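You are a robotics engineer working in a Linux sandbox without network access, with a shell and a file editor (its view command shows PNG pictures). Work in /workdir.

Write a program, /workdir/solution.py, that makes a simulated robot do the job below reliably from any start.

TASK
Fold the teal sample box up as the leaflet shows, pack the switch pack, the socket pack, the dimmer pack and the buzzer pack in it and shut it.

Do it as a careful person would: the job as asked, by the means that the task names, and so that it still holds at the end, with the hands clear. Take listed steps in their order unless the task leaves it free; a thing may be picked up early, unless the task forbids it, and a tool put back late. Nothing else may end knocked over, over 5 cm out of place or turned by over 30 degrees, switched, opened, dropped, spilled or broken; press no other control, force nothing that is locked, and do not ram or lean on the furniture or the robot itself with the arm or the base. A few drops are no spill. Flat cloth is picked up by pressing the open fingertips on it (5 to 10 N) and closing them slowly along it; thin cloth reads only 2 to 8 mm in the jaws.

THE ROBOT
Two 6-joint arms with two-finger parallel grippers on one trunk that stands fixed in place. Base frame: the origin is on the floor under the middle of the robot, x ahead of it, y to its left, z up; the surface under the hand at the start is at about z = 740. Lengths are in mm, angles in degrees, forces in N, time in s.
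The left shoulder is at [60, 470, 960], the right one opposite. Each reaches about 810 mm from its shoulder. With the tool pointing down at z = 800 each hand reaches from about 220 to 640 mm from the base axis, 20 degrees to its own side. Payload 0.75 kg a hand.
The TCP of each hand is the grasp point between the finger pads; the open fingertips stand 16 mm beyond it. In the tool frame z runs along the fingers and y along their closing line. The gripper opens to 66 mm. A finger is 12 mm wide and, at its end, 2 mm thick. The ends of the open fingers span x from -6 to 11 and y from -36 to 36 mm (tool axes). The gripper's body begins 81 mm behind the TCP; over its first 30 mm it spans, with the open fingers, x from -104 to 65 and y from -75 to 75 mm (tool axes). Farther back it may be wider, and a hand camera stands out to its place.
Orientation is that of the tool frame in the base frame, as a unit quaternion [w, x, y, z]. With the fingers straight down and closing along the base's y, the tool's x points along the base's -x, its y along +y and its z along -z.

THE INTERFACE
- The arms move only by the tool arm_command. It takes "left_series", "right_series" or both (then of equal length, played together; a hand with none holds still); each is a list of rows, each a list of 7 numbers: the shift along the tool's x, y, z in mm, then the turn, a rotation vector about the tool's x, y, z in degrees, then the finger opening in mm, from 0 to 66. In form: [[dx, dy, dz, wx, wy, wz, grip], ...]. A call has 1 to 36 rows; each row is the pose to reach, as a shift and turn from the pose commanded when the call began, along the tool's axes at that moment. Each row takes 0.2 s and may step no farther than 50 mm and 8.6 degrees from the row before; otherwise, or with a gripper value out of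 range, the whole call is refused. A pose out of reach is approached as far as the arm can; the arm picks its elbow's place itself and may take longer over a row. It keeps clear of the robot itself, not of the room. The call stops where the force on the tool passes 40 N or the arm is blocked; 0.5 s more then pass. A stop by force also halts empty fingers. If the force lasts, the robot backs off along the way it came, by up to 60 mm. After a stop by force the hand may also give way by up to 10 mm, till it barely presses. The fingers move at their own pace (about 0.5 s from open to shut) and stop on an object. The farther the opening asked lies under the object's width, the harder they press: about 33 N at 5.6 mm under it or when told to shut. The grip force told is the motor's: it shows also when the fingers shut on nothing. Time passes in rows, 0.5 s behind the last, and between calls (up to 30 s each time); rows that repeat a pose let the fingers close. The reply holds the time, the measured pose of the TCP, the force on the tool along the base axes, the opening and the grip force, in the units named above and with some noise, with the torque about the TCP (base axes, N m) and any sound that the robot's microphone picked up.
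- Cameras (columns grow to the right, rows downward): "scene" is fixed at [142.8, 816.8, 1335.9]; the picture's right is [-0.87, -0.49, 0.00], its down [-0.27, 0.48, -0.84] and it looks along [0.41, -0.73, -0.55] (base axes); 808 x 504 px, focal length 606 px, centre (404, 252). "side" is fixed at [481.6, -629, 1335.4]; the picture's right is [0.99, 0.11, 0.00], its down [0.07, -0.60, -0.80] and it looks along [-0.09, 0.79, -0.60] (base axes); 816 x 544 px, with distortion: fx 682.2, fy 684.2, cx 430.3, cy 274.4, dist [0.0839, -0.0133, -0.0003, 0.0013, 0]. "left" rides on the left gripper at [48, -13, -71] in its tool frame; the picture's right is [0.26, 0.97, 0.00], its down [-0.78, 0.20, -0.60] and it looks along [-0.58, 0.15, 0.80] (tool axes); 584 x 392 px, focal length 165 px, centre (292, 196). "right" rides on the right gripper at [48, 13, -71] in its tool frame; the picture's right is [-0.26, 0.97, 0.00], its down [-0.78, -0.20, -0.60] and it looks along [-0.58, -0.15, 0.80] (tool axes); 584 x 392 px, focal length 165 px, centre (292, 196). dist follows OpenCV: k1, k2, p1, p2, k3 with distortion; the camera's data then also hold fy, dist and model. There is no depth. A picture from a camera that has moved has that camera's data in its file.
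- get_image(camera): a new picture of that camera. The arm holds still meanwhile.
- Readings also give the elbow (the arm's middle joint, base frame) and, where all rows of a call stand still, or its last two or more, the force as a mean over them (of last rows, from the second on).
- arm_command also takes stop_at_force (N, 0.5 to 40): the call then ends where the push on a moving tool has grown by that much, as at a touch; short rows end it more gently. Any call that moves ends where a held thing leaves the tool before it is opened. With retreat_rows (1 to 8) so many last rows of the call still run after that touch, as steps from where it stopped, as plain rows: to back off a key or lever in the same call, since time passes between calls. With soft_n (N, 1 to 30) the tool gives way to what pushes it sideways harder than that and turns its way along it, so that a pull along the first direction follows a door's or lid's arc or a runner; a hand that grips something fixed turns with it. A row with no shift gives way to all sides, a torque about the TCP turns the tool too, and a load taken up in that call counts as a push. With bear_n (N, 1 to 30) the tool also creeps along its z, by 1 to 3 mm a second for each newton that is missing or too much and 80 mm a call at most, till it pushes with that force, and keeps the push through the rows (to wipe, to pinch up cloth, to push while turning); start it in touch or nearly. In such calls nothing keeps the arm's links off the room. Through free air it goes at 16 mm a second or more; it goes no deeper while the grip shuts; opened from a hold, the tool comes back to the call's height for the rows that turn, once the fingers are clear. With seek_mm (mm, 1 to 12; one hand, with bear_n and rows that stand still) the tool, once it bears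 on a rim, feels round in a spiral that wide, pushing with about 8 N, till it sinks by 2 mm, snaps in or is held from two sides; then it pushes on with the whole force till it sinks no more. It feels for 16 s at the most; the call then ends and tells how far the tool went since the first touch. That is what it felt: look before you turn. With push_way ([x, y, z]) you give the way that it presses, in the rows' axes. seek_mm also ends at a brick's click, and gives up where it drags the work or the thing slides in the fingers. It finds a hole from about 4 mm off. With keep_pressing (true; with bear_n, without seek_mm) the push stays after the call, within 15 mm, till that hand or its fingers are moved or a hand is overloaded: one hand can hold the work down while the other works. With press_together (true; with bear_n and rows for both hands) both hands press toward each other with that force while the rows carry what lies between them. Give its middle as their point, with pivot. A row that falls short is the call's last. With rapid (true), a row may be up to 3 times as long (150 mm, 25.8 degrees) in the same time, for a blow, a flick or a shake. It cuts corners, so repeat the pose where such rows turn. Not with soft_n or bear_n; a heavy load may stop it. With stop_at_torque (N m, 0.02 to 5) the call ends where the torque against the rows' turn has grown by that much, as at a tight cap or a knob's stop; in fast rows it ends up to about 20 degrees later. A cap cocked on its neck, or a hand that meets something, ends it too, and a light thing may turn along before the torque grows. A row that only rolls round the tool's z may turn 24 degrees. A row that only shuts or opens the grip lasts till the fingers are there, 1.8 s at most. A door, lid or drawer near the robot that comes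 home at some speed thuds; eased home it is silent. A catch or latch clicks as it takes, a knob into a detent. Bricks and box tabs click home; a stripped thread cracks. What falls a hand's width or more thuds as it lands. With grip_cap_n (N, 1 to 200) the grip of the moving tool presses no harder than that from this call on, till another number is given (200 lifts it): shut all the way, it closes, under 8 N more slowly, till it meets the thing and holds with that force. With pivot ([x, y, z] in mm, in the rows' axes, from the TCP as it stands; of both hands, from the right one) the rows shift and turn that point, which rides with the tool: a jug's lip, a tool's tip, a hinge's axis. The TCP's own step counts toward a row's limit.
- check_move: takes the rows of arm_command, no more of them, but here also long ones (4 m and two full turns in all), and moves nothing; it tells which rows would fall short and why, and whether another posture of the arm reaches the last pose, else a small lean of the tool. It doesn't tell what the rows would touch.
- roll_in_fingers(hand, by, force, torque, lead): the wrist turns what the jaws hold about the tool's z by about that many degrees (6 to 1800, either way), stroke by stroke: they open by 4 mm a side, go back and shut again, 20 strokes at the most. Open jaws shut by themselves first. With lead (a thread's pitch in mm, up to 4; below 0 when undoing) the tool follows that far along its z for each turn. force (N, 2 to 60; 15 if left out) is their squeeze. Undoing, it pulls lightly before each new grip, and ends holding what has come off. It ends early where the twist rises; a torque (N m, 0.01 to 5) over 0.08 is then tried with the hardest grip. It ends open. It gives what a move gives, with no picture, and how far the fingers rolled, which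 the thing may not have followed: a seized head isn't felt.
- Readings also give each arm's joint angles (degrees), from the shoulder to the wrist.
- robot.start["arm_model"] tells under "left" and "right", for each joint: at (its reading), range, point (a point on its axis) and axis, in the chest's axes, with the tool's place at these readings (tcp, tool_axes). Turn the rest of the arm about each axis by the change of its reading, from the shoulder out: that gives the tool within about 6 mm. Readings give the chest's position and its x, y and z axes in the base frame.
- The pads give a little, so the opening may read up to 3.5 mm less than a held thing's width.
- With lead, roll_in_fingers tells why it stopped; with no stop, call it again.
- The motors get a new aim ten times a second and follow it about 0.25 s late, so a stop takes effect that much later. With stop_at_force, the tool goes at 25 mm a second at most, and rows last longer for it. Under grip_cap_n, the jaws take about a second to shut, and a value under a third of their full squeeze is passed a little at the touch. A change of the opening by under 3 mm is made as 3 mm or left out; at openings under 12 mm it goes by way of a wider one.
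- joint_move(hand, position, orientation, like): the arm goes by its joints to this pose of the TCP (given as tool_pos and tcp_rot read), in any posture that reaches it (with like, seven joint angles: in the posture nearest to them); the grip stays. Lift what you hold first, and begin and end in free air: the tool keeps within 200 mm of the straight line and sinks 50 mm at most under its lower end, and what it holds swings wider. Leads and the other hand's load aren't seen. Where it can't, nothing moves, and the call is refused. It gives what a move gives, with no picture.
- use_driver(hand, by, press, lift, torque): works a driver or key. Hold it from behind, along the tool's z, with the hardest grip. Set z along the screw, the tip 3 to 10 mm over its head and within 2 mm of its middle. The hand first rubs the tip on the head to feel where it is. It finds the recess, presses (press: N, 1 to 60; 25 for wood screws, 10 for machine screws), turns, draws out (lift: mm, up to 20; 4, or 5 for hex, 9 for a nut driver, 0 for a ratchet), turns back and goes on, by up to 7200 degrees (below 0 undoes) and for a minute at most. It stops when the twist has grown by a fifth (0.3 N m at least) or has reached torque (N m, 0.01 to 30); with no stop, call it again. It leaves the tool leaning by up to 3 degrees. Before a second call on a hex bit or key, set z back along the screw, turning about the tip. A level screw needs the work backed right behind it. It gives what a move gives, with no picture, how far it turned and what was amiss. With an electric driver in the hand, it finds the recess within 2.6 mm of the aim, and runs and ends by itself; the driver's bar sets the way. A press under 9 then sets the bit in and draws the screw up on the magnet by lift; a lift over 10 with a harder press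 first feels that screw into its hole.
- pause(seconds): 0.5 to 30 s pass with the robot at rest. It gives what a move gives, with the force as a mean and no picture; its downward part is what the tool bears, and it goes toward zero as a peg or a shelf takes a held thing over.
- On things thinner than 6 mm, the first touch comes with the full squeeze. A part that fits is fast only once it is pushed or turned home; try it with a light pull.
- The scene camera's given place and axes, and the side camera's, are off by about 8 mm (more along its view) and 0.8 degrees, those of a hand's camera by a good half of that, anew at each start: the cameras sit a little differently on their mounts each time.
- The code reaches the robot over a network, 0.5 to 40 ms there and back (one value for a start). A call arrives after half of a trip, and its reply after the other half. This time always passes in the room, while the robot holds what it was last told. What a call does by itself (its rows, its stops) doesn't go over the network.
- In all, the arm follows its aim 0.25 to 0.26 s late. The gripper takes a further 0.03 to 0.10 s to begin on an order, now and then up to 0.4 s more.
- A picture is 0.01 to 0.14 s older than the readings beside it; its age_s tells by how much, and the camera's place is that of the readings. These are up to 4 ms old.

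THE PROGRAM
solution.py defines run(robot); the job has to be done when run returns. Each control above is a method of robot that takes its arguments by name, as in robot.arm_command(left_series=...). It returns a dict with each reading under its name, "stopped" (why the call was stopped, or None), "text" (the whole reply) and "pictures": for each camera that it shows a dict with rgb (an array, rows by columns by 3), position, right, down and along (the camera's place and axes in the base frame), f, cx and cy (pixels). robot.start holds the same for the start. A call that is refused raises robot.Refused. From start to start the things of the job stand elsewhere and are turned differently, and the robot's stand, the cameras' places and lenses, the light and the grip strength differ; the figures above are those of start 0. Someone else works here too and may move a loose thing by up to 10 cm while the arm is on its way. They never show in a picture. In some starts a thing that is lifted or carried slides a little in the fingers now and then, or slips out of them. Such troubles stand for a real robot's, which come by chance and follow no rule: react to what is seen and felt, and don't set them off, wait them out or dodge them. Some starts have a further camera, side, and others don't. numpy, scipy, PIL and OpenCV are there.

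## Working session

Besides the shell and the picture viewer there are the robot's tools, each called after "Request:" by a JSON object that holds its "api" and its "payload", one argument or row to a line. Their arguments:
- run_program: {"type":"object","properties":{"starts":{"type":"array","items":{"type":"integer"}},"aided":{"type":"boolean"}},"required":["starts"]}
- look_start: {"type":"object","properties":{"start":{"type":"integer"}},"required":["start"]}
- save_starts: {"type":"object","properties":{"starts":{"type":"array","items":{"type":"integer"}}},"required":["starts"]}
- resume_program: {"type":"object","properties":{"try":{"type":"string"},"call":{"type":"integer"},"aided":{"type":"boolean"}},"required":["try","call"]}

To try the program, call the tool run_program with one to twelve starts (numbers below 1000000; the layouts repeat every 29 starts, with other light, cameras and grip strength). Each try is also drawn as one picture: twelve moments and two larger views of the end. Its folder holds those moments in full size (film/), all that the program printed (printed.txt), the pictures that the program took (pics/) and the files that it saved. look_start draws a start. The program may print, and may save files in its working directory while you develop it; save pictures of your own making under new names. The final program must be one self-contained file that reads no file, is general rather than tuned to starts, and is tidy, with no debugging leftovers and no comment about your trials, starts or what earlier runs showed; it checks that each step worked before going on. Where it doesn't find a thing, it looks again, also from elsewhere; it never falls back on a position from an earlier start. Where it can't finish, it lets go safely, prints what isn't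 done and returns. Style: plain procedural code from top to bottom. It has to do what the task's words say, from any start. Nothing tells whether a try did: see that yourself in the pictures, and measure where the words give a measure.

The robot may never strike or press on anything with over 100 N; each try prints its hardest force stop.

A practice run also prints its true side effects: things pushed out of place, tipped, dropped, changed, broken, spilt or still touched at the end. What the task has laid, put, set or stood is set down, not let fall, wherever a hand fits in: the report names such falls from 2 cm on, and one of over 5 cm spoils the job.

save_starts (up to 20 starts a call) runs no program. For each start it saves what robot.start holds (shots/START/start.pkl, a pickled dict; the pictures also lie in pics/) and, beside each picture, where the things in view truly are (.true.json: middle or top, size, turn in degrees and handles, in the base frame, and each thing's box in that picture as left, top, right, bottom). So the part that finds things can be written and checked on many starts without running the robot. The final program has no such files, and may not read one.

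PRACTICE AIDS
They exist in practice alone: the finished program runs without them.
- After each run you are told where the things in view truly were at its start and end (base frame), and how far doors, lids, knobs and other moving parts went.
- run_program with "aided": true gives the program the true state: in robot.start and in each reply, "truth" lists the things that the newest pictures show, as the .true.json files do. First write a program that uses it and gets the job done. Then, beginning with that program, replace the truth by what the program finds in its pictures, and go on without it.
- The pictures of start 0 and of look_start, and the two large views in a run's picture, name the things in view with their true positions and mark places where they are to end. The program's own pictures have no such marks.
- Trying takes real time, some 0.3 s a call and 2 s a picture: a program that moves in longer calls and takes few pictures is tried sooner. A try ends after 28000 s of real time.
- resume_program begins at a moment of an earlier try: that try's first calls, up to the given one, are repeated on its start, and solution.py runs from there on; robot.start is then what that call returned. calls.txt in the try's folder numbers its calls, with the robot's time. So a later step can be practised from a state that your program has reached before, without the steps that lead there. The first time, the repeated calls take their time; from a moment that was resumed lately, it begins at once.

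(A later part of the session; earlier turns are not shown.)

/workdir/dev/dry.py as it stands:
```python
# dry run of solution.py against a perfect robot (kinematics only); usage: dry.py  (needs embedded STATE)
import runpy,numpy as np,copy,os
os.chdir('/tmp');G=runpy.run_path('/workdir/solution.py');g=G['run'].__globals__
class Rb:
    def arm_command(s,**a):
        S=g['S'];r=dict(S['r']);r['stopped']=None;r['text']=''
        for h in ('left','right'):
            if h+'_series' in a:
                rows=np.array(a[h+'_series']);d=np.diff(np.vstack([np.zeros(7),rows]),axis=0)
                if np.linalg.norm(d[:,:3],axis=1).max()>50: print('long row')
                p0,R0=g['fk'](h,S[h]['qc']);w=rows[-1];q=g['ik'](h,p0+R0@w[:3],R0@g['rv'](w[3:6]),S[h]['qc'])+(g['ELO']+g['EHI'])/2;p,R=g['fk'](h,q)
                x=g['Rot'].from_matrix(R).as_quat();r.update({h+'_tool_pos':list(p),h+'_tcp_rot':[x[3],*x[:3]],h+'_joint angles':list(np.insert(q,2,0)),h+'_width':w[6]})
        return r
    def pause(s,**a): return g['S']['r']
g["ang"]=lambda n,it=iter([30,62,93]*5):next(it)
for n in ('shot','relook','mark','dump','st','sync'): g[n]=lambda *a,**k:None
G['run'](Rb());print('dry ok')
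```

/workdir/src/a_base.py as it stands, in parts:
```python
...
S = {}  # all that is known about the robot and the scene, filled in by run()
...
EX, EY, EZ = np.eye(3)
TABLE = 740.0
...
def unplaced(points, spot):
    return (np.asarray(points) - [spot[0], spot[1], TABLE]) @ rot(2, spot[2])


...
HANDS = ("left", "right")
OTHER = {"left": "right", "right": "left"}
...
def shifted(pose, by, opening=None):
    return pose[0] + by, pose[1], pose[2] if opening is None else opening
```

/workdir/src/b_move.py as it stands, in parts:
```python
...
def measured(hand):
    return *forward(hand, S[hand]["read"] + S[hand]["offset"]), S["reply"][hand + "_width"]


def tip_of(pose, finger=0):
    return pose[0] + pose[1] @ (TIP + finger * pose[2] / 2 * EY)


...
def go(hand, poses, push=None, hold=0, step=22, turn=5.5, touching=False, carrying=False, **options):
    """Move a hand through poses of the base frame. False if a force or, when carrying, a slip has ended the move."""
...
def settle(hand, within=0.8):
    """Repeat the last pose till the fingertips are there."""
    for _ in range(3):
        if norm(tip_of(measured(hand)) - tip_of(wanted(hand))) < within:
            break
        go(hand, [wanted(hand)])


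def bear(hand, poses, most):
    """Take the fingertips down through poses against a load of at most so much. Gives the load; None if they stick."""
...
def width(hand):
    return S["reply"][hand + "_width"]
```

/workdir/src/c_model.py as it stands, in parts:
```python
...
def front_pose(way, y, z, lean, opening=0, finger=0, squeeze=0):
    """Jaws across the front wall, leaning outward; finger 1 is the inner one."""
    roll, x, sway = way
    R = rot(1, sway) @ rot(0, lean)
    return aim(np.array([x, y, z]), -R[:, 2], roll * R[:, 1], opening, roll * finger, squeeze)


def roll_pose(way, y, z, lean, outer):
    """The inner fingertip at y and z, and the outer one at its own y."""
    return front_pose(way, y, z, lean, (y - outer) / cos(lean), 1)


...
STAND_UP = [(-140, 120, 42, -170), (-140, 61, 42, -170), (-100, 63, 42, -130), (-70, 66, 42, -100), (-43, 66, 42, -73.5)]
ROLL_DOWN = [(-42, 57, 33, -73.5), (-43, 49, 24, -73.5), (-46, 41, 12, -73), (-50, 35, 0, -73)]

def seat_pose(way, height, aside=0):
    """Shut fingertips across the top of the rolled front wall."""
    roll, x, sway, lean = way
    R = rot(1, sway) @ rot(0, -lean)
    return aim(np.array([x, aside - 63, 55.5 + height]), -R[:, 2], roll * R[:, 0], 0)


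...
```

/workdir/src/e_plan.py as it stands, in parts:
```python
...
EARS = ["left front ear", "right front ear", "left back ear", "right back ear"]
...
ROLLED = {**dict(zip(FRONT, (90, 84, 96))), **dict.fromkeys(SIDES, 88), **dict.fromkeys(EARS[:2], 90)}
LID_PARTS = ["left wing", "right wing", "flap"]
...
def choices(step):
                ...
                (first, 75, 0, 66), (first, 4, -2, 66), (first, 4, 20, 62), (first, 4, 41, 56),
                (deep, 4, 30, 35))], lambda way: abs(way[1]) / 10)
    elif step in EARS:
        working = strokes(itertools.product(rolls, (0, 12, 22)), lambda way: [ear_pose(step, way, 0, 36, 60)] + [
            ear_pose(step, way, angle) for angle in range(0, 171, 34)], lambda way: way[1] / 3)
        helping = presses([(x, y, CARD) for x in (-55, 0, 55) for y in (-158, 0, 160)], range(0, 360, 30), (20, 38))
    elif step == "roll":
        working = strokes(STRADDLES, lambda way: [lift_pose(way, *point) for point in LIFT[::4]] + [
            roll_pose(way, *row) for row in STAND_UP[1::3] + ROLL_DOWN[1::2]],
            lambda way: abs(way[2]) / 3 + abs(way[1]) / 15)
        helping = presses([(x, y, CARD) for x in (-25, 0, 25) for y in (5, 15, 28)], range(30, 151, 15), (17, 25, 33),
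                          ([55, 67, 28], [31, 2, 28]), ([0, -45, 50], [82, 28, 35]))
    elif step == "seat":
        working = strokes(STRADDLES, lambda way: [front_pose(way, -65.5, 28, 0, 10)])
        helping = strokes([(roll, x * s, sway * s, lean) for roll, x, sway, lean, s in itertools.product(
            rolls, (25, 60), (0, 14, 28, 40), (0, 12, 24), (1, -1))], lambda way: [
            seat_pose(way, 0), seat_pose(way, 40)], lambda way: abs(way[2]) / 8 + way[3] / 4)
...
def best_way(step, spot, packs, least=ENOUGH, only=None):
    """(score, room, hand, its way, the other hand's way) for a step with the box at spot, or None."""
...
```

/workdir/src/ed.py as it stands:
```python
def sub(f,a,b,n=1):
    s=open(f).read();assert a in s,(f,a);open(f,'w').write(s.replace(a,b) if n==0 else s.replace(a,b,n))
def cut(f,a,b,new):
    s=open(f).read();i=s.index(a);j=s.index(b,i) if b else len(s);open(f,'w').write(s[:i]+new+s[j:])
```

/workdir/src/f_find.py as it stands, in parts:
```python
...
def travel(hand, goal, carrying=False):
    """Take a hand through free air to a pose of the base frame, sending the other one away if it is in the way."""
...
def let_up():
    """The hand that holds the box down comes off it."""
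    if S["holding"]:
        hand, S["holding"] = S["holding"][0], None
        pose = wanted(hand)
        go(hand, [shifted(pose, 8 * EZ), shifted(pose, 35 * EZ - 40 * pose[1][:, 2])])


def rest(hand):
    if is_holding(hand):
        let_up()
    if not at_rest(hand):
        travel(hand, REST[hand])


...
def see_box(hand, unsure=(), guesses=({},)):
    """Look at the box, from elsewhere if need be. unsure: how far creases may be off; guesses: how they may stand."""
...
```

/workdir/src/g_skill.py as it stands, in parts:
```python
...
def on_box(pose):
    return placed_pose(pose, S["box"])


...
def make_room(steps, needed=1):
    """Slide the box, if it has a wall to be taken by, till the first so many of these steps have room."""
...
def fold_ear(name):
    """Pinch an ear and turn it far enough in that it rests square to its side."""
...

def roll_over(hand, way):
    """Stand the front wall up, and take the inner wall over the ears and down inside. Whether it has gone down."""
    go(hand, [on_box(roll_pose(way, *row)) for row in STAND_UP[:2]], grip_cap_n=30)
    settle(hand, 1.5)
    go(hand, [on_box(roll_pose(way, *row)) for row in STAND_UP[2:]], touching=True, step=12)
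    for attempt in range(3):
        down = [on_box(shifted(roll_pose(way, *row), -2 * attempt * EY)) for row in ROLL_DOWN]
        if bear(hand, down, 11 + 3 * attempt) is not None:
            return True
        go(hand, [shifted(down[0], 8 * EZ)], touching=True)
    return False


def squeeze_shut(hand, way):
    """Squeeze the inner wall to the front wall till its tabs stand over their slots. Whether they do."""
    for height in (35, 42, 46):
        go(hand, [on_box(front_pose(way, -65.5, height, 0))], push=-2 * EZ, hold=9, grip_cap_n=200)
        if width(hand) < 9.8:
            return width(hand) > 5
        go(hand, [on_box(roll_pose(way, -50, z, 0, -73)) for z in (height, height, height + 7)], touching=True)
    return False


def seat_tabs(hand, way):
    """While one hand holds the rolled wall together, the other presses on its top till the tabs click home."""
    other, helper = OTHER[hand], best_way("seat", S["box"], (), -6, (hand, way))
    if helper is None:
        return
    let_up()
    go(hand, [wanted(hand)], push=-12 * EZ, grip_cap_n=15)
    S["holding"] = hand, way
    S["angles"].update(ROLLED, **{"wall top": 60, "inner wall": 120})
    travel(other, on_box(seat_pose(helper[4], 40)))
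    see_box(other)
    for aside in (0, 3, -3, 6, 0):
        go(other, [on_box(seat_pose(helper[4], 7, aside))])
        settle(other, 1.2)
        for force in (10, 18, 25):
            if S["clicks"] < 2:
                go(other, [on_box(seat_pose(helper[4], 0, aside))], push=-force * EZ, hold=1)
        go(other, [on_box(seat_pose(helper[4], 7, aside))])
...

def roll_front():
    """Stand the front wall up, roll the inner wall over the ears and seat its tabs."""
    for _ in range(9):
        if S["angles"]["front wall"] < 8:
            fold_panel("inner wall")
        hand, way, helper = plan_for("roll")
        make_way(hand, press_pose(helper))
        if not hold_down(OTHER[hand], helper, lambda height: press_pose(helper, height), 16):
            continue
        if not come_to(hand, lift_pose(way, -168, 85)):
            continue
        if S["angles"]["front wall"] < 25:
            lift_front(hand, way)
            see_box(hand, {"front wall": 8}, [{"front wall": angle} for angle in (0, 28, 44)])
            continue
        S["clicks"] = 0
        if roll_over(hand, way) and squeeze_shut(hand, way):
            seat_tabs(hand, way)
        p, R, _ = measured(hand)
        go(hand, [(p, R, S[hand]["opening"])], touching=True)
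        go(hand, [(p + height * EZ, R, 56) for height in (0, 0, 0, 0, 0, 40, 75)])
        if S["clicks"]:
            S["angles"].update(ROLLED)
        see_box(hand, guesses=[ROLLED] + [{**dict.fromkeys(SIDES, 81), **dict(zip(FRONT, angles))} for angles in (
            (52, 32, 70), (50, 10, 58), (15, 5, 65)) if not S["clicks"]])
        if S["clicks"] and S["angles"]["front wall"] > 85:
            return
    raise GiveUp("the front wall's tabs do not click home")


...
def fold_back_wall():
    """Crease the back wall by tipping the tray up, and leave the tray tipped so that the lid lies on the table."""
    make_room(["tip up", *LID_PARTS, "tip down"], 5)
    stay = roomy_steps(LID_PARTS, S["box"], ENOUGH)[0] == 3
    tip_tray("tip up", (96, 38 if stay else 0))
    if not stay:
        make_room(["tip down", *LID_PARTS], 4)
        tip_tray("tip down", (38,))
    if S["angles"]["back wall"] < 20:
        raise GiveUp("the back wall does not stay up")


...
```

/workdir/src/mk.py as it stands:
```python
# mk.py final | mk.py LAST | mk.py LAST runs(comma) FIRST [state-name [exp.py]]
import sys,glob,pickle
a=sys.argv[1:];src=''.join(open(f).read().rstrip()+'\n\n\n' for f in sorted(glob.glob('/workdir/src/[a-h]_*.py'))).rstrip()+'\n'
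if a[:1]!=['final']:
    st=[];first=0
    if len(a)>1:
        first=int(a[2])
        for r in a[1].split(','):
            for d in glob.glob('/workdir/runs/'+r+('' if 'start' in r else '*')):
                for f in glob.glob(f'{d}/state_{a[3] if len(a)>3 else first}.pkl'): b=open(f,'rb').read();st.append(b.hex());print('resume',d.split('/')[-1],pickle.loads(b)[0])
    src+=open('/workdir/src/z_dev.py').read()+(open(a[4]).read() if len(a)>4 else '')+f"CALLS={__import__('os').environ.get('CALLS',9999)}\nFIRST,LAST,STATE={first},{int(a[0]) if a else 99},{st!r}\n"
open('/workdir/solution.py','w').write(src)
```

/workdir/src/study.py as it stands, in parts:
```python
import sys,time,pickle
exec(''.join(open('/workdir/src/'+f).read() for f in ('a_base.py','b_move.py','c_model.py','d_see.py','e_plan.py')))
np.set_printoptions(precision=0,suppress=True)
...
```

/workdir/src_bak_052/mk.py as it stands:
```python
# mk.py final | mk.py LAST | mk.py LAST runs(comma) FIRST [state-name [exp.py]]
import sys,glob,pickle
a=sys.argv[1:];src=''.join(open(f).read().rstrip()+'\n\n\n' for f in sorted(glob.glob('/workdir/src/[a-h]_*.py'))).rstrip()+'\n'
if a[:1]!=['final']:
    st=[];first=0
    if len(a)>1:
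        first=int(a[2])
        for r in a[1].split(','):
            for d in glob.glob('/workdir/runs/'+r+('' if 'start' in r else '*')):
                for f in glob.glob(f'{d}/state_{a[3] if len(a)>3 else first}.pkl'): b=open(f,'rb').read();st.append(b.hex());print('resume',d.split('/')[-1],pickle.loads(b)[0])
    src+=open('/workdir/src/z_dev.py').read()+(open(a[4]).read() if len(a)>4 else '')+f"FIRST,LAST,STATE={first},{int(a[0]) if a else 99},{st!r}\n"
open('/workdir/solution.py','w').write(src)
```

```bash
cd /workdir/src; cat d_see.py
```

```text
# ---------------------------------------------------------------- seeing

HAND_VIEW = Rotation.from_matrix(np.array([[.2563, .9666, 0], [-.7759, .2057, -.5964], [-.5765, .1528, .8027]]).T)
FINGER_SHAPE = np.array([(x, y, 17) for x in (-2, 10) for y in (-1, 3)] + [
    (x, y, z) for x, z in ((-27, -57), (26, -46), (26, -58)) for y in (6, 29)])
LEAFLET = (420, 295, 26)  # width and length of its face, and how far it leans back


def camera_of(hand, q=None):
    """The axes and the place of a hand's camera at the joint angles last read."""
    arm = S[hand]
    p, R = forward(hand, (arm["read"] if q is None else q) + arm["offset"])
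    return R @ arm["view"], p + R @ arm["mount"]


def project(view, points):
    """Pixel coordinates of points; far outside the picture for those behind the camera."""
    ray = (points - view["at"]) @ view["axes"]
    depth = np.maximum(ray[..., 2], 1e-3)
    x, y = ray[..., 0] / depth, ray[..., 1] / depth
    if view["dist"] is not None:
        k1, k2, p1, p2, k3 = view["dist"]
        r = np.minimum(x * x + y * y, 1)
        x, y = x * k + 2 * p1 * x * y + p2 * (r + 2 * x * x), y * k + p1 * (r + 2 * y * y) + 2 * p2 * x * y
    return np.clip(np.stack([x, y], -1) * view["f"] + view["centre"], -9999, 9999)


def sample(picture, pixels, order=0):
    """The picture's values at pixels, zero outside."""
    return map_coordinates(picture, [pixels[..., 1], pixels[..., 0]], order=order, output=np.float32)


def view_of(camera, picture):
    """A picture with its camera's pose, its teal parts and the parts that no hand hides."""
    view = dict(camera=camera, rgb=picture["rgb"], dist=picture.get("dist"), at=np.array(picture["position"], float),
                f=np.array([picture["f"], picture.get("fy", picture["f"])]),
                centre=np.array([picture["cx"], picture["cy"]]) - 0.5,
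                axes=frame(picture["along"], np.array(picture["down"], float)))
    clear = np.ones(picture["rgb"].shape[:2], np.uint8)
    if camera in HANDS:
        view["axes"], view["at"] = camera_of(camera)
    elif camera in S["fixed"]:
        view["axes"], view["at"] = S["fixed"][camera]
    for hand in HANDS:
        p, R, opening = measured(hand)
        if hand == camera:
            for side in (1, -1):
                corners = project(view, p + (FINGER_SHAPE + opening / 2 * EY) * [1, side, 1] @ R.T)
                cv2.fillConvexPoly(clear, hull(corners).astype(np.int32), 0)
            clear[320:] = 0
        else:
            balls = arm_balls(hand, p, R, opening)
            for ball, radius in zip(balls, RADII):
                depth = (ball - view["at"]) @ view["axes"][:, 2]
                if depth > 40:
                    size = view["f"][0] * radius / depth
                    cv2.circle(clear, project(view, ball).astype(int).tolist(), int(size), 0, -1)
    red, green, blue = cv2.split(cv2.GaussianBlur(picture["rgb"].astype(np.float32), (0, 0), 0.7))
    view["chroma"] = (green + blue) / 2 - red - 1.5 * np.maximum(np.abs(blue - 1.03 * green) - 0.12 * green - 3, 0)
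    view["teal"] = view["chroma"] / ((green + blue) / 2 + 8)
    view["light"] = cv2.max(cv2.max(red, green), blue)
    view["clear"] = cv2.erode(clear, np.ones((5, 5), np.uint8), borderValue=0)
    return view


def told_mount(hand, picture):
    """Where the robot takes a hand's camera to sit, in the tool frame."""
    p, R = forward(hand, S[hand]["read"])
    return (picture["position"] - p) @ R, R.T @ frame(picture["along"], np.array(picture["down"], float))


def look(camera):
    """A new view. A hand may have crept since its last reading, which its camera's told pose shows."""
    picture = S["robot"].get_image(camera=camera)["pictures"][camera]
    if camera in HANDS:
        place, axes = S[camera]["told"]
        R = frame(picture["along"], np.array(picture["down"], float)) @ axes.T
        S[camera]["read"] = joints_at(camera, S[camera]["read"], picture["position"] - R @ place, R, 0.3)
    return view_of(camera, picture)


def search(evidence, spots):
    """How well each spot fits: evidence lists (view, votes for each pixel, points on the thing, points beside it)."""
    score = np.zeros(len(spots))
    for view, votes, inside, outside in evidence:
        points = np.r_[inside, outside]
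        weights = np.r_[np.full(len(inside), 1 / len(inside)), np.full(len(outside), -1 / len(outside))]
        for k in range(0, len(spots), 1000):
            score[k:k + 1000] += sample(votes, project(view, placed_at_each(points, spots[k:k + 1000]))) @ weights
    return score / len(evidence)


def best_spot(evidence, spots, shift, turn):
    """The best fitting of these spots, which lie so far apart, refined; and its score."""
    found = []
    for spot in spots[np.argsort(-search(evidence, spots))[:3]]:
        for scale in (0.5, 0.2, 0.08):
            near = spot + grid(*[range(-2, 3)] * 3) * [shift, shift, turn] * scale
            score = search(evidence, near)
            spot = near[score.argmax()]
        found.append((spot, score.max()))
    return max(found, key=lambda f: f[1])


def covered(moves, eye, points, own, nearer):
    """Whether the ray from the eye to each point meets another panel than its own (if nearer: before the point)."""
    hit = np.zeros(len(points), bool)
    for i, (R, t) in enumerate(zip(*moves)):
        start, ray = (eye - t) @ R, (points - eye) @ R
        part = (CARD / 2 - start[2]) / (ray[:, 2] + 1e-9)
        inside = beyond(PANELS[NAMES[i]][3], start + part[:, None] * ray) < 1
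        hit |= inside & (own != i) & (part > 0) & ((part < 1 - 2 / norm(ray)) | (not nearer))
    return hit


def box_edges(view, spot, angles):
    """The edge samples that this camera should see: panels, points, directions along the edge and away from teal."""
    moves, eye = folded(angles), unplaced(view["at"], spot)
    point, normal = bent(moves, RIM_PANEL, RIM_POINT), moves[0][RIM_PANEL, :, 2]
    out, to_eye = np.einsum("nij,nj->ni", moves[0][RIM_PANEL], RIM_OUT), unit(eye - point)
    facing = (to_eye * normal).sum(1)
    normal = normal * np.sign(facing)[:, None]
    point = point + CARD / 2 * normal
    cut_shows = RIM_CUT & ((to_eye * out).sum(1) > 0.3)
    seen = cut_shows | (np.abs(facing) > 0.15) & ~covered(moves, eye, point + 5 * out, RIM_PANEL, False)
    seen &= ~covered(moves, eye, point - out, RIM_PANEL, True)
    seen &= sample(view["clear"], project(view, placed(point, spot))) > 0
    away = np.where(cut_shows[:, None], -normal, out)
    return RIM_PANEL[seen], (RIM_POINT + np.sign(facing)[:, None] * CARD / 2 * EZ)[seen], away[seen], np.cross(
        normal, out)[seen]


def find_edges(view, points, away, along, reach):
    """Where teal ends within reach pixels of each point: its pixel, the normal there, the offset, and whether found."""
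    pixel = project(view, points)
    normal = unit((project(view, points + along) - pixel)[:, ::-1] * [1, -1] + 1e-9)
    normal *= np.sign(((project(view, points + away) - pixel) * normal).sum(1))[:, None]
    steps = np.arange(-reach - 4, reach + 4.1, 0.5)
    line = pixel[:, None] + normal[:, None] * steps[:, None]
    chroma, teal, clear = sample(view["chroma"], line, 1), sample(view["teal"], line, 1), sample(view["clear"], line)
    before, after = teal[:, 2:-14], np.min([teal[:, k:k - 16] for k in (10, 12, 14)], 0)
    fall = (chroma[:, 6:-10] - chroma[:, 10:-6]) / (np.abs(chroma[:, 2:-14]) + 10)
    peak = (fall >= np.roll(fall, 1, 1)) & (fall >= np.roll(fall, -1, 1)) & (fall > 0.18)
    peak &= (before > 0.27) & (after < 0.5 * before) & (clear[:, 2:-14] * clear[:, 14:-2] > 0)
    peak[:, [0, -1]] = False
    k = np.where(peak, np.abs(steps[8:-8]), 999).argmin(1).clip(1, peak.shape[1] - 2)
    a, b, c = (fall[np.arange(len(k)), k + d] for d in (-1, 0, 1))
    return pixel, normal, steps[8:-8][k] + (0.25 * (c - a) / (2 * b - a - c + 1e-6)).clip(-.5, .5), peak.any(1)


def fit_box(view, spot, angles, doubt, reaches, without=()):
    """Fit the card's edges. doubt: how far the spot (3), the camera (3 + 3) and each crease may be off."""
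    view, x = dict(view), np.zeros(len(doubt))
    axes, at, start = view["axes"], view["at"], np.array([angles[name] for name in NAMES])
    skipped = CARRIED[[NAMES.index(name) for name in without]].any(0)
    spot0, prior = np.array(spot, float), np.diag(1 / (np.array(doubt) + 1e-4) ** 2)
    for reach in reaches:
        panels, flat, away, along = (part[keep] for edges in [box_edges(view, spot, angles)]
                                     for keep in [~skipped[edges[0]]] for part in edges)
        turn = rot(2, spot[2])
        pixel, normal, offset, found = find_edges(view, placed(bent(folded(angles), panels, flat), spot),
                                                  away @ turn.T, along @ turn.T, reach)
        if found.sum() < 15:
            return None
        target, normal = (pixel + normal * offset[:, None])[found], normal[found]
        for _ in range(3):
            moves = folded(angles)
            points = placed(bent(moves, panels[found], flat[found]), spot)
            pixel = project(view, points)
            miss = ((pixel - target) * normal).sum(1)
            slope = np.stack([((project(view, points + 0.1 * d) - pixel) * normal).sum(1) * 10 for d in np.eye(3)], 1)
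            pivots = placed(bent(moves, np.arange(len(NAMES)), np.array([PANELS[n][1] for n in NAMES])), spot)
            hinges = np.einsum("nij,nj->ni", moves[0], np.cross([PANELS[n][2] for n in NAMES], EZ)) @ turn.T
            swing = np.radians(np.einsum("nki,ki->nk", np.cross(points[:, None] - pivots, slope[:, None]), hinges))
            J = np.c_[slope[:, :2], np.radians(np.cross(points - placed([0, 0, 0], spot), slope)[:, 2]), -slope,
                      -np.radians(np.cross(points - view["at"], slope)), swing * CARRIED[:, panels[found]].T]
            noise = max(reach / 6, 0.5)
            weights = 1 / (noise ** 2 + miss ** 2) / 2
            information = J.T @ (J * weights[:, None]) + prior
            x -= np.linalg.solve(information, J.T @ (weights * miss) + prior @ x)
            spot, angles = spot0 + x[:3], dict(zip(NAMES, start + x[9:]))
            view["at"], view["axes"] = at + x[3:6], exp_rot(x[6:9]) @ axes
    good = np.bincount(panels[found][np.abs(miss) < 1.2], minlength=len(NAMES))
    return dict(view=view, spot=spot, angles=angles, spread=np.linalg.inv(information), count=good.sum(),
                share=good.sum() / len(panels), lost=[
                    name for i, name in enumerate(NAMES) if i and good[i] < 0.2 * (panels == i).sum() - 1.5])


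def scan_crease(view, spot, angles, name, doubt):
    """The angle of one crease at which most of its panel's edges are found, if not by far then near the one given."""
    def support(angle):
        trial = {**angles, name: angle}
        panels, flat, away, along = box_edges(view, spot, trial)
        own, turn = CARRIED[NAMES.index(name), panels], rot(2, spot[2])
        _, _, offset, found = find_edges(view, placed(bent(folded(trial), panels[own], flat[own]), spot),
                                         away[own] @ turn.T, along[own] @ turn.T, 4)
        surprise = min(((angle - angles[name]) / doubt) ** 2, 7)
        return (found / (1 + (offset / 2) ** 2)).sum() - 0.2 * own.sum() - surprise
    return max(np.r_[angles[name] + np.arange(-15, 16, 2.5), 0:121:4].clip(0, 150), key=support)


def box_evidence(view, angles, spot):
    moves = folded(angles)
    beside = bent(moves, RIM_PANEL, RIM_POINT + 10 * RIM_OUT)
    beside = beside[~covered(moves, unplaced(view["at"], spot), beside, -1, False)]
    votes = np.where(view["teal"] > 0.3, 1, -(view["light"] > 55).astype(np.float32)) * view["clear"]
    return view, votes, bent(moves, FACE_PANEL, FACE_POINT)[::3], beside[::3]


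def doubts(spot, shift, turn, creases=()):
    return np.r_[spot, spot, spot / 2, [shift] * 3, [turn] * 3, [dict(creases).get(name, 0) for name in NAMES]]


def track_box(view, spot, unsure):
    """The box's spot and creases from one picture, or None; unsure tells by how much some creases may be off."""
    shift, turn = (0.5, 0.2) if view["camera"] in HANDS else (2, 0.2)
    creases = {name: 3 if abs(angle) > 4 else 0.7 for name, angle in S["angles"].items()}
    angles = dict(S["angles"])
    fit = fit_box(view, spot, angles, doubts(8, shift, turn, creases), (16, 9, 5), unsure) or fit_box(
        view, spot, angles, doubts(8, shift, turn, {**creases, **unsure}), (16, 9, 5))
    if fit is None:
        return None
    for name in NAMES:
        if name in unsure or name in fit["lost"]:
            angles[name] = scan_crease(fit["view"], fit["spot"], angles, name, unsure.get(name, 3))
    fit = fit_box(view, fit["spot"], angles, doubts(8, shift, turn, {**creases, **unsure}), (6, 4, 3))
    sure = fit and fit["count"] >= 30 and fit["share"] > 0.5 and np.diag(fit["spread"])[:3].max() < 4 ** 2
    return fit if sure else None


def hsv_of(view):
    if "hsv" not in view:
        view["hsv"] = cv2.split(cv2.cvtColor(cv2.GaussianBlur(view["rgb"].astype(np.float32), (0, 0), 0.7),
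                                             cv2.COLOR_RGB2HSV))
    return view["hsv"]


def on_plane(view, pixels, z):
    ray = np.c_[(pixels - view["centre"]) / view["f"], np.ones(len(pixels))] @ view["axes"].T
    return view["at"] + ray * ((z - view["at"][2]) / np.minimum(ray[:, 2:], -1e-3))


def find_pack(view, name, floor=0.0):
    """(misfit in mm, spot) of the patch that looks most like this pack standing at height floor, or None."""
    hue, saturation, value = hsv_of(view)
    own, spread, least = PACK_COLOURS[name]
    mask = (np.abs(wrap(hue - own)) < spread) & (saturation > least) & (saturation * value > 14)
    mask = cv2.morphologyEx(mask.astype(np.uint8), cv2.MORPH_CLOSE, np.ones((3, 3), np.uint8))
    corners = grid((-.5, .5), (-.5, .5), (0, 1)) * PACK + floor * EZ
    ways = np.c_[cos(np.arange(0, 360, 10)), sin(np.arange(0, 360, 10))]
    found = []
    for contour in cv2.findContours(mask, cv2.RETR_EXTERNAL, cv2.CHAIN_APPROX_NONE)[0]:
        outline = contour[:, 0].astype(float)
        middle = on_plane(view, (outline.min(0) + outline.max(0))[None] / 2, TABLE + floor + 15)[0]
        scale = (middle - view["at"]) @ view["axes"][:, 2] / view["f"][0]
        if not (100 < middle[0] < 800 and abs(middle[1]) < 600 and 35 < np.ptp(outline, axis=0).max() * scale < 150):
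            continue
        reach = (outline @ ways.T).max(0) + 0.2
        clear = sample(view["clear"], outline[(outline @ ways.T).argmax(0)] + 2 * ways) > 0
        if clear.sum() < 22:
            continue
        fit = min((least_squares(lambda spot: ((project(view, placed(corners, spot)) @ ways.T).max(0) - reach)[clear],
                                 [*middle[:2], yaw], loss="soft_l1", max_nfev=12) for yaw in (10, 70, 130)),
                  key=lambda f: f.cost)
        found.append((np.sqrt(np.mean(fit.fun ** 2)) * scale + (36 - clear.sum()) / 20, fit.x))
    return min((f for f in found if f[0] < 3), key=lambda f: f[0], default=None)


def find_leaflet(views):
    """The spot in the middle of the leaflet's front foot, with x pointing behind it; or None."""
    width, length, lean = LEAFLET
    up = np.array([sin(lean), 0, cos(lean)])
    inside, outside = (np.array([y * EY + s * up for y, s in points]) for points in (
        np.r_[grid(np.linspace(-.47, .47, 16) * width, (8, 18, length - 10)),
              grid((8 - width / 2, width / 2 - 8), np.linspace(20, length - 20, 12))],
        np.r_[grid(np.linspace(-.47, .47, 16) * width, (-14, length + 14)),
              grid((-14 - width / 2, width / 2 + 14), np.linspace(20, length - 20, 8))]))
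    evidence = []
    for view in views:
        table = np.median(sample(view["light"], project(view, placed(grid((-150, 150), range(-100, 200, 25), [0]),
                                                                     S["box"]))))
        white = (hsv_of(view)[1] < 0.25) & (view["light"] > 1.35 * max(table, 80))
        evidence.append((view, white.astype(np.float32) * view["clear"], inside, outside))
    spot, score = best_spot(evidence, grid(range(300, 900, 20), range(-100, 600, 25), range(-30, 76, 7)), 20, 6)
    return spot if score > 0.15 else None


def find_table_edge(views):
    """The table's near edge, which shows as a brown line: a spot on it whose x axis points across the table."""
    points = []
    for view in views:
        red, green, blue = cv2.split(cv2.GaussianBlur(view["rgb"].astype(np.float32), (0, 0), 0.6))
        warm = (red - (green + blue) / 2) / (red + 20)
        ridge = cv2.morphologyEx(warm, cv2.MORPH_TOPHAT, np.ones((7, 7), np.uint8))
        rows, columns = np.nonzero((ridge > 0.05) & (warm > 0.07) & (green > blue) & (view["clear"] > 0))
        points.append(on_plane(view, np.c_[columns, rows], TABLE))
    points = np.concatenate(points)
    points = points[(np.abs(points[:, :2] - [330, 50]) < [230, 420]).all(1)]
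    points = points[beyond(hull(RIM_POINT), unplaced(points, S["box"])) > 8]
    for spot in S["packs"].values():
        points = points[norm(points[:, :2] - spot[:2]) > 60]
    things = np.array([[*spot[:2], TABLE] for spot in [S["box"], *S["packs"].values()]])
    best = (0, 0, 0)
    for yaw in range(-60, 61):
        x, y, _ = unplaced(points, (0, 0, yaw)).T
        cells = np.histogram2d(x, y, [np.arange(0, 501, 4), np.arange(-700, 701, 12)])[0] > 0
        length = (cells[1:] | cells[:-1]).sum(1) - 0.5 * np.roll((cells[1:] | cells[:-1]).sum(1), -5)
        length[4 * np.arange(1, 125) > unplaced(things, (0, 0, yaw))[:, 0].min() - 20] = 0
        best = max(best, (length.max(), 4 * length.argmax() + 4, yaw))
    length, distance, yaw = best
    if length < 8:
        distance, yaw = things[:, 0].min() - 60, 0
    return np.array([distance * cos(yaw), distance * sin(yaw), yaw])


def fit_line(picture, a, b, reach):
    """The straight edge from dark to light that runs near the points a and b."""
    along = np.linspace(0, 1, max(6, int(norm(b - a))))[:, None]
    normal, steps = unit(b - a)[::-1] * [1, -1], np.arange(-reach - 1, reach + 1.1, 0.25)
    profile = sample(picture, (a + (b - a) * along)[:, None] + normal * steps[:, None], 1)
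    rise = profile[:, 8:] - profile[:, :-8]
    k = rise.argmax(1).clip(1, rise.shape[1] - 2)
    low, top, high = (rise[np.arange(len(k)), k + d] for d in (-1, 0, 1))
    offset = steps[4:-4][k] + (0.125 * (low - high) / (low - 2 * top + high - 1e-6)).clip(-.25, .25)
    terms, line = np.c_[np.ones(len(along)), along], np.array([np.median(offset), 0])
    for _ in range(6):
        weights = top.clip(0, 40) / (1 + ((offset - terms @ line) / 0.4) ** 2) + 1e-6
        line = np.linalg.solve(terms.T @ (terms * weights[:, None]), terms.T @ (weights * offset))
    return np.cross([*(a + normal * line[0]), 1], [*(b + normal * line.sum()), 1])


def fingertip_corners(light, guess, outline):
    """The two corners of a fingertip, from its outline's three edges (as pairs of pixels from the guess)."""
    edges = np.array(outline, float)
    starts = np.where((norm(edges[:, 0]) < norm(edges[:, 1]))[:, None], edges[:, 0], edges[:, 1])
    ways = edges.sum(1) - 2 * starts
    points = starts + unit(ways) * (np.linspace(0.05, 0.95, 12)[:, None] * norm(ways).clip(0, 35))[..., None]
    normals = 2.5 * unit(edges[:, 1] - edges[:, 0])[:, ::-1] * [1, -1]
    places = grid(range(-26, 27), range(-26, 27))[:, None, None] + guess
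    contrast = np.log((sample(light, places + points + normals, 1) + 15) / (
        sample(light, places + points - normals, 1) + 15))
    lines = []
    for a, b in edges + places[contrast.clip(-.2, .5).mean((1, 2)).argmax(), 0]:
        trim = (b - a) * (0.08 if norm(b - a) > 20 else 0.2)
        a, b = a + trim, b - trim
        for reach in (6 if norm(b - a) > 20 else 3, 2):
            line = fit_line(light, a, b, reach)
            a, b = (p - line[:2] * (line @ [*p, 1]) / (line[:2] @ line[:2]) for p in (a, b))
        lines.append(line)
    corners = np.cross(lines[1], [lines[0], lines[2]])
    return corners[:, :2] / corners[:, 2:]


def camera_mount(hand, picture):
    """The place and the axes of a hand's camera in the tool frame, from where it sees the open fingertips."""
    rgb = picture["rgb"] if hand == "left" else picture["rgb"][:, ::-1]
    light = cv2.GaussianBlur(rgb.max(2).astype(np.float32), (0, 0), 0.7)
    near = fingertip_corners(light, (236, 152), [((-70, 9), (0, 0)), ((0, 0), (0, 11)), ((0, 11), (-28, 72))])
    far = fingertip_corners(light, (346, 180), [((2, 62), (-6, 12)), ((-6, 12), (0, 0)), ((0, 0), (55, 31))])[::-1]
    axes, place = HAND_VIEW.as_matrix(), 0
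    for pixels, x, weight in zip(zip(near, far), (8.9, -1.3), (0.65, 0.35)):
        rays = np.c_[(np.array(pixels) - [291.5, 195.5]) / picture["f"], [1, 1]] @ axes.T
        lengths = np.linalg.lstsq(rays.T * [-1, 1], 66.5 * EY, rcond=None)[0]
        place = place + weight * ([x, 0, 16] - lengths @ rays / 2)
    if not norm(place - [48, -13, -71]) < 20:
        place = np.array([48.0, -13, -71])
    mirror = np.diag([1, SIDE[hand], 1])
    return mirror @ place, mirror @ axes @ np.diag([SIDE[hand], 1, 1])
```

```bash
cd /workdir/src; cat > /tmp/e.py <<'EOF'
from ed import *
cut('g_skill.py','def roll_over(hand, way):','def roll_front():','''def roll_over(hand, way):
    """Stand the front wall up, and take the inner wall over the ears and down inside. The push it takes, or None."""
    go(hand, [on_box(roll_pose(way, *row)) for row in STAND_UP[:2]], grip_cap_n=30)
    settle(hand, 1.5)
    go(hand, [on_box(roll_pose(way, *row)) for row in STAND_UP[2:]], touching=True, step=12)
    for attempt in range(3):
        down = [on_box(shifted(roll_pose(way, *row), -2 * attempt * EY)) for row in ROLL_DOWN]
        push = bear(hand, down, 11 + 3 * attempt)
        if push is not None:
            return push
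        go(hand, [shifted(down[0], 8 * EZ)], touching=True)
    return None


def squeeze_shut(hand, way, push):
    """Squeeze the inner wall to the front wall till its tabs stand over their slots. Whether they do."""
    for height in (28, 23, 18):
        go(hand, [on_box(front_pose(way, -65.5, height, 0))], push=push - 2 * EZ, hold=9, grip_cap_n=200)
        if width(hand) < 9.8:
            return width(hand) > 5
        go(hand, [on_box(front_pose(way, -63.5, height - 5, 0, width(hand) + 4))], push=push - 3 * EZ, hold=2)
    return False


def seat_tabs(hand, way):
    """While one hand holds the rolled wall together, the other presses on its top till the tabs click home."""
    other, helper = OTHER[hand], best_way("seat", S["box"], (), -6, (hand, way))
    if helper is None:
        return
    go(hand, [measured(hand)[:2] + (0,)], push=-11 * EZ, grip_cap_n=15)
    let_up()
    S["holding"] = hand, way
    S["angles"].update(ROLLED, **{"wall top": 60, "inner wall": 120})
    travel(other, on_box(seat_pose(helper[4], 30)))
    for aside in (0, -4, 4, -8, 8):
        aside += unplaced(tip_of(measured(hand)), S["box"])[1] + 66
        above, top = (on_box(seat_pose(helper[4], height, aside)) for height in (8, -3))
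        go(other, [above])
        settle(other, 1.2)
        go(other, [top], step=4, touching=True)
        for force in (7, 15, 24):
            if S["clicks"] < 2 and tip_of(measured(other))[2] > TABLE + 45:
                go(other, [top], push=-force * EZ, hold=1)
        on_top = tip_of(measured(other))[2] > TABLE + 45
        if on_top and S["clicks"] < 2:
            go(hand, [measured(hand)[:2] + (opening,) for opening in (12, 12, 12, 16, 16)], push=-3 * EZ)
        go(other, [shifted(above, 3 * EZ)])
        if on_top or S["clicks"]:
            break
    go(other, [on_box(seat_pose(helper[4], 45))])
    rest(other)
    S["holding"] = None


''')
sub('g_skill.py','''        if roll_over(hand, way) and squeeze_shut(hand, way):
''','''        push = roll_over(hand, way)
        if push is not None and squeeze_shut(hand, way, push):
''')
sub('c_model.py','(-46, 41, 12, -73), (-50, 35, 0, -73)]','(-46, 41, 12, -73), (-49, 35, 0, -73), (-52, 29, 0, -73)]')
sub('e_plan.py','STAND_UP[1::3] + ROLL_DOWN[1::2]]','STAND_UP[1::3] + ROLL_DOWN[1::3]]')
sub('g_skill.py','''    make_room(["tip up", *LID_PARTS, "tip down"], 5)
''','''    see_box(min(HANDS, key=at_rest), dict.fromkeys(EARS[2:], 8))
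    for name in EARS[2:]:
        if S["angles"][name] < 83:
            fold_ear(name)
    make_room(["tip up", *LID_PARTS, "tip down"], 5)
''')
EOF
python3 /tmp/e.py; cat ed.py; cat h_main.py; sed -n '/^def calibrate/,$p' f_find.py; python3 mk.py 13; timeout 900 python3 dry.py 2>&1 | tail -5
```

```text
def sub(f,a,b,n=1):
    s=open(f).read();assert a in s,(f,a);open(f,'w').write(s.replace(a,b) if n==0 else s.replace(a,b,n))
def cut(f,a,b,new):
    s=open(f).read();i=s.index(a);j=s.index(b,i) if b else len(s);open(f,'w').write(s[:i]+new+s[j:])
# ---------------------------------------------------------------- the job

WORK = [*SIDES, *EARS, "inner wall", "roll", "tip up", *LID_PARTS, "tip down", "pack", "lid"]
STEPS = [("find the things", look_round, ()), ("fold the sides up", fold_sides, ()),
         *((f"turn the {name} in", fold_ear, (name,)) for name in EARS),
         ("roll the front wall over", roll_front, ()), ("fold the back wall up", fold_back_wall, ()),
         ("fold the lid's wings and flap", fold_lid_parts, ()),
         *((f"put the {name} in", pack_in, (name,)) for name in PACK_COLOURS), ("shut the lid", shut_lid, ())]


def hands_clear():
    """Open each hand where it is, lift it and take it out of the way."""
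    S["holding"] = None
    for hand in HANDS:
        p, R, opening = measured(hand)
        if tip_of((p, R, opening))[2] < TABLE + 100:
            go(hand, [(p + height * EZ, R, min(opening + 12, 66)) for height in (1, 1, 1, 80)])
    for hand in HANDS:
        rest(hand)


def run(robot):
    S["robot"] = robot
    todo = list(STEPS)
    try:
        while todo:
            _, action, arguments = todo[0]
            action(*arguments)
            todo.pop(0)
    except (GiveUp, robot.Refused) as reason:
        print(f"Stopped: {reason}. Not done: " + "; ".join(step[0] for step in todo) + ".")
    try:
        hands_clear()
    except (GiveUp, robot.Refused) as reason:
        print(f"The hands stay above the table: {reason}.")
def calibrate(first_views):
    """Look at the flat blank in many postures, to learn where the hands truly are. Gives the blank's first spot."""
    sightings = []
    for hand, style in [(hand, None) for hand in HANDS] + list(itertools.product(HANDS[::-1], LOOKOUTS)):
        if style:
            rest(OTHER[hand])
            pose = lookout(hand, placed([0, 30, 0], S["box"]), style)
            if pose is None:
                continue
            travel(hand, pose)
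        view = look(hand) if style else first_views[hand]
        fit = fit_blank(view, find_box([view]))
        if fit:
            spread = fit["spread"][3:9, 3:9] * 0.25 + np.diag([.25, .25, .25, .05, .05, .05]) ** 2
            sightings.append((hand, S[hand]["read"], fit, np.linalg.cholesky(np.linalg.inv(spread)).T))
            S["box"] = fit["spot"]
    if min(sum(seen[0] == hand for seen in sightings) for hand in HANDS) < 2:
        raise GiveUp("the flat box cannot be made out")
    errors = arm_errors(sightings, 0)
    first, splits = errors.x[27:], range(1, len(sightings)) if np.abs(errors.fun).max() > 6 else []
    for split in (arm_errors(sightings, k) for k in splits):
        if split.cost + 15 < errors.cost and apart(split.x[24:27], split.x[27:]) > 8:
            errors, first = split, split.x[24:27]
    for hand, own in zip(HANDS, errors.x[:24].reshape(2, 12)):
        S[hand].update(offset=own[:6], view=exp_rot(own[6:9]) @ S[hand]["view"], mount=S[hand]["mount"] + own[9:])
    S["box"] = errors.x[27:]
    return first


def look_round():
    """Find all things, and learn the arms' errors."""
    start = S["robot"].start
    S.update(reply=start, clicks=0, fixed={}, angles=dict(FLAT), packs={}, loose=list(PACK_COLOURS), rooms={},
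             holding=None, plan=None, box=np.array([400.0, 150, 0]),
             cameras=[camera for camera in start["pictures"] if camera not in HANDS])
    for hand in HANDS:
        mount, view = camera_mount(hand, start["pictures"][hand])
        S[hand] = dict(offset=np.zeros(6), mount=mount, view=view, opening=66, cargo=np.zeros((0, 3)))
        rest_at(hand, joint_reading(start, hand))
        S[hand]["told"] = told_mount(hand, start["pictures"][hand])
    views = {camera: view_of(camera, picture) for camera, picture in start["pictures"].items()}
    S["box"] = find_box([views[camera] for camera in ("scene", *HANDS)], anywhere=True)
    survey(list(views.values()), S["box"])
    survey(list(views.values()), calibrate(views))
    for name in PACK_COLOURS:
        if name not in S["packs"]:
            look_for_pack(name)

Traceback (most recent call last):
  File "/tmp/e.py", line 1, in <module>
    from ed import *
ModuleNotFoundError: No module named 'ed'
```

```bash
cd /workdir/src; PYTHONPATH=. python3 /tmp/e.py && python3 mk.py 13; cat dry.py | head -45; time timeout 500 python3 dry.py 2>&1 | tail -5
```

```text
# kinematic dry run with perfect sight: dry.py layout...
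import sys,os,pickle,time
os.chdir('/tmp');sys.path.insert(0,'/workdir/dev');from util import load
exec(open('/workdir/solution.py').read());Ls=pickle.load(open('/workdir/tmp/layouts.pkl','rb'))
class Rb:
    class Refused(Exception): pass
    def arm_command(s,**a):
        r={k:v for k,v in S['reply'].items()};r['stopped']=None;r['text']=''
        for h in HANDS:
            if h+'_series' in a:
                rows=np.array(a[h+'_series']);d=np.diff(np.vstack([np.zeros(7),rows]),axis=0);assert len(rows)<=36 and norm(d[:,:3]).max()<50 and norm(d[:,3:6]).max()<8.6
                p0,R0=forward(h,S[h]['command']);w=rows[-1];q=sys._getframe(2).f_locals['end']['wanted'];p,R=forward(h,q)
                fr=sys._getframe(4);names=[fr.f_code.co_name,fr.f_back.f_code.co_name]
                least={'carry':fr.f_locals.get('size',0),'pinch':2,'lever':w[6]+4}.get(names[0],0)
                if len(S[h]['cargo']): least=r[h+'_width']
                if names[0]=='seat_tabs': r['text']='heard: click, click'
                r.update({h+'_tool_pos':p,h+'_tcp_rot':np.roll(Rotation.from_matrix(R).as_quat(),1),h+'_joint angles':np.insert(q,2,0),h+'_width':max(w[6],least)});r['time_s']+=.2*len(rows)+.5
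        return r
def look(c): D['pics']=D.get('pics',0)+1;return dict(camera=c,at=np.zeros(3))
def see_box(hand,unsure=(),guesses=({},)):
    look(hand)
    for n in unsure: S['angles'][n]=min(S['angles'][n]+8,96)
    if len(guesses)==4: S['angles'].update(guesses[2])
    elif len(guesses)==1: S['angles'].update(guesses[0])
def find_pack(v,name,floor=0): return 0,S['packs'][name]
def calibrate(v):
    for hand,style in itertools.product(HANDS[::-1],LOOKOUTS):
        rest(OTHER[hand]);pose=lookout(hand,placed([0,30,0],S['box']),style)
        if pose: travel(hand,pose)
        else: print('nolook',end=' ')
def find_box(v,anywhere=False): return b
def survey(v,spot): S.update(packs=dict(P),leaflet=L,edge=E);along=unplaced([[*t[:2],TABLE] for t in [b,*P.values()]],E)[:,1];S["table's span"]=along.min()-45,along.max()+200
_c=carry
def carry(*a): print(f'[{a[0][:2]}{a[1][0]}]',end='');return _c(*a)
_s=slide_box
def slide_box(*a): print('SLIDE',a[1][-1][-1],end=' ');return _s(*a)
marked_steps=STEPS;import builtins
def print(*a,**k):
    if not re.match(r'\d+:\d+/',str(a[0])): builtins.print(*a,**k)
for s in map(int,sys.argv[1:]):
    b,P,L,E=Ls[s];r=Rb();r.start=load(s)[0];S.clear();D.update(n=0,pics=0,t0=time.process_time());print(s,end=' ');run(r);print('  calls',D['n'],'pics',D['pics'],'time',round(S['reply']['time_s']))
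real	0m0.867s
user	0m0.557s
sys	0m0.081s
```

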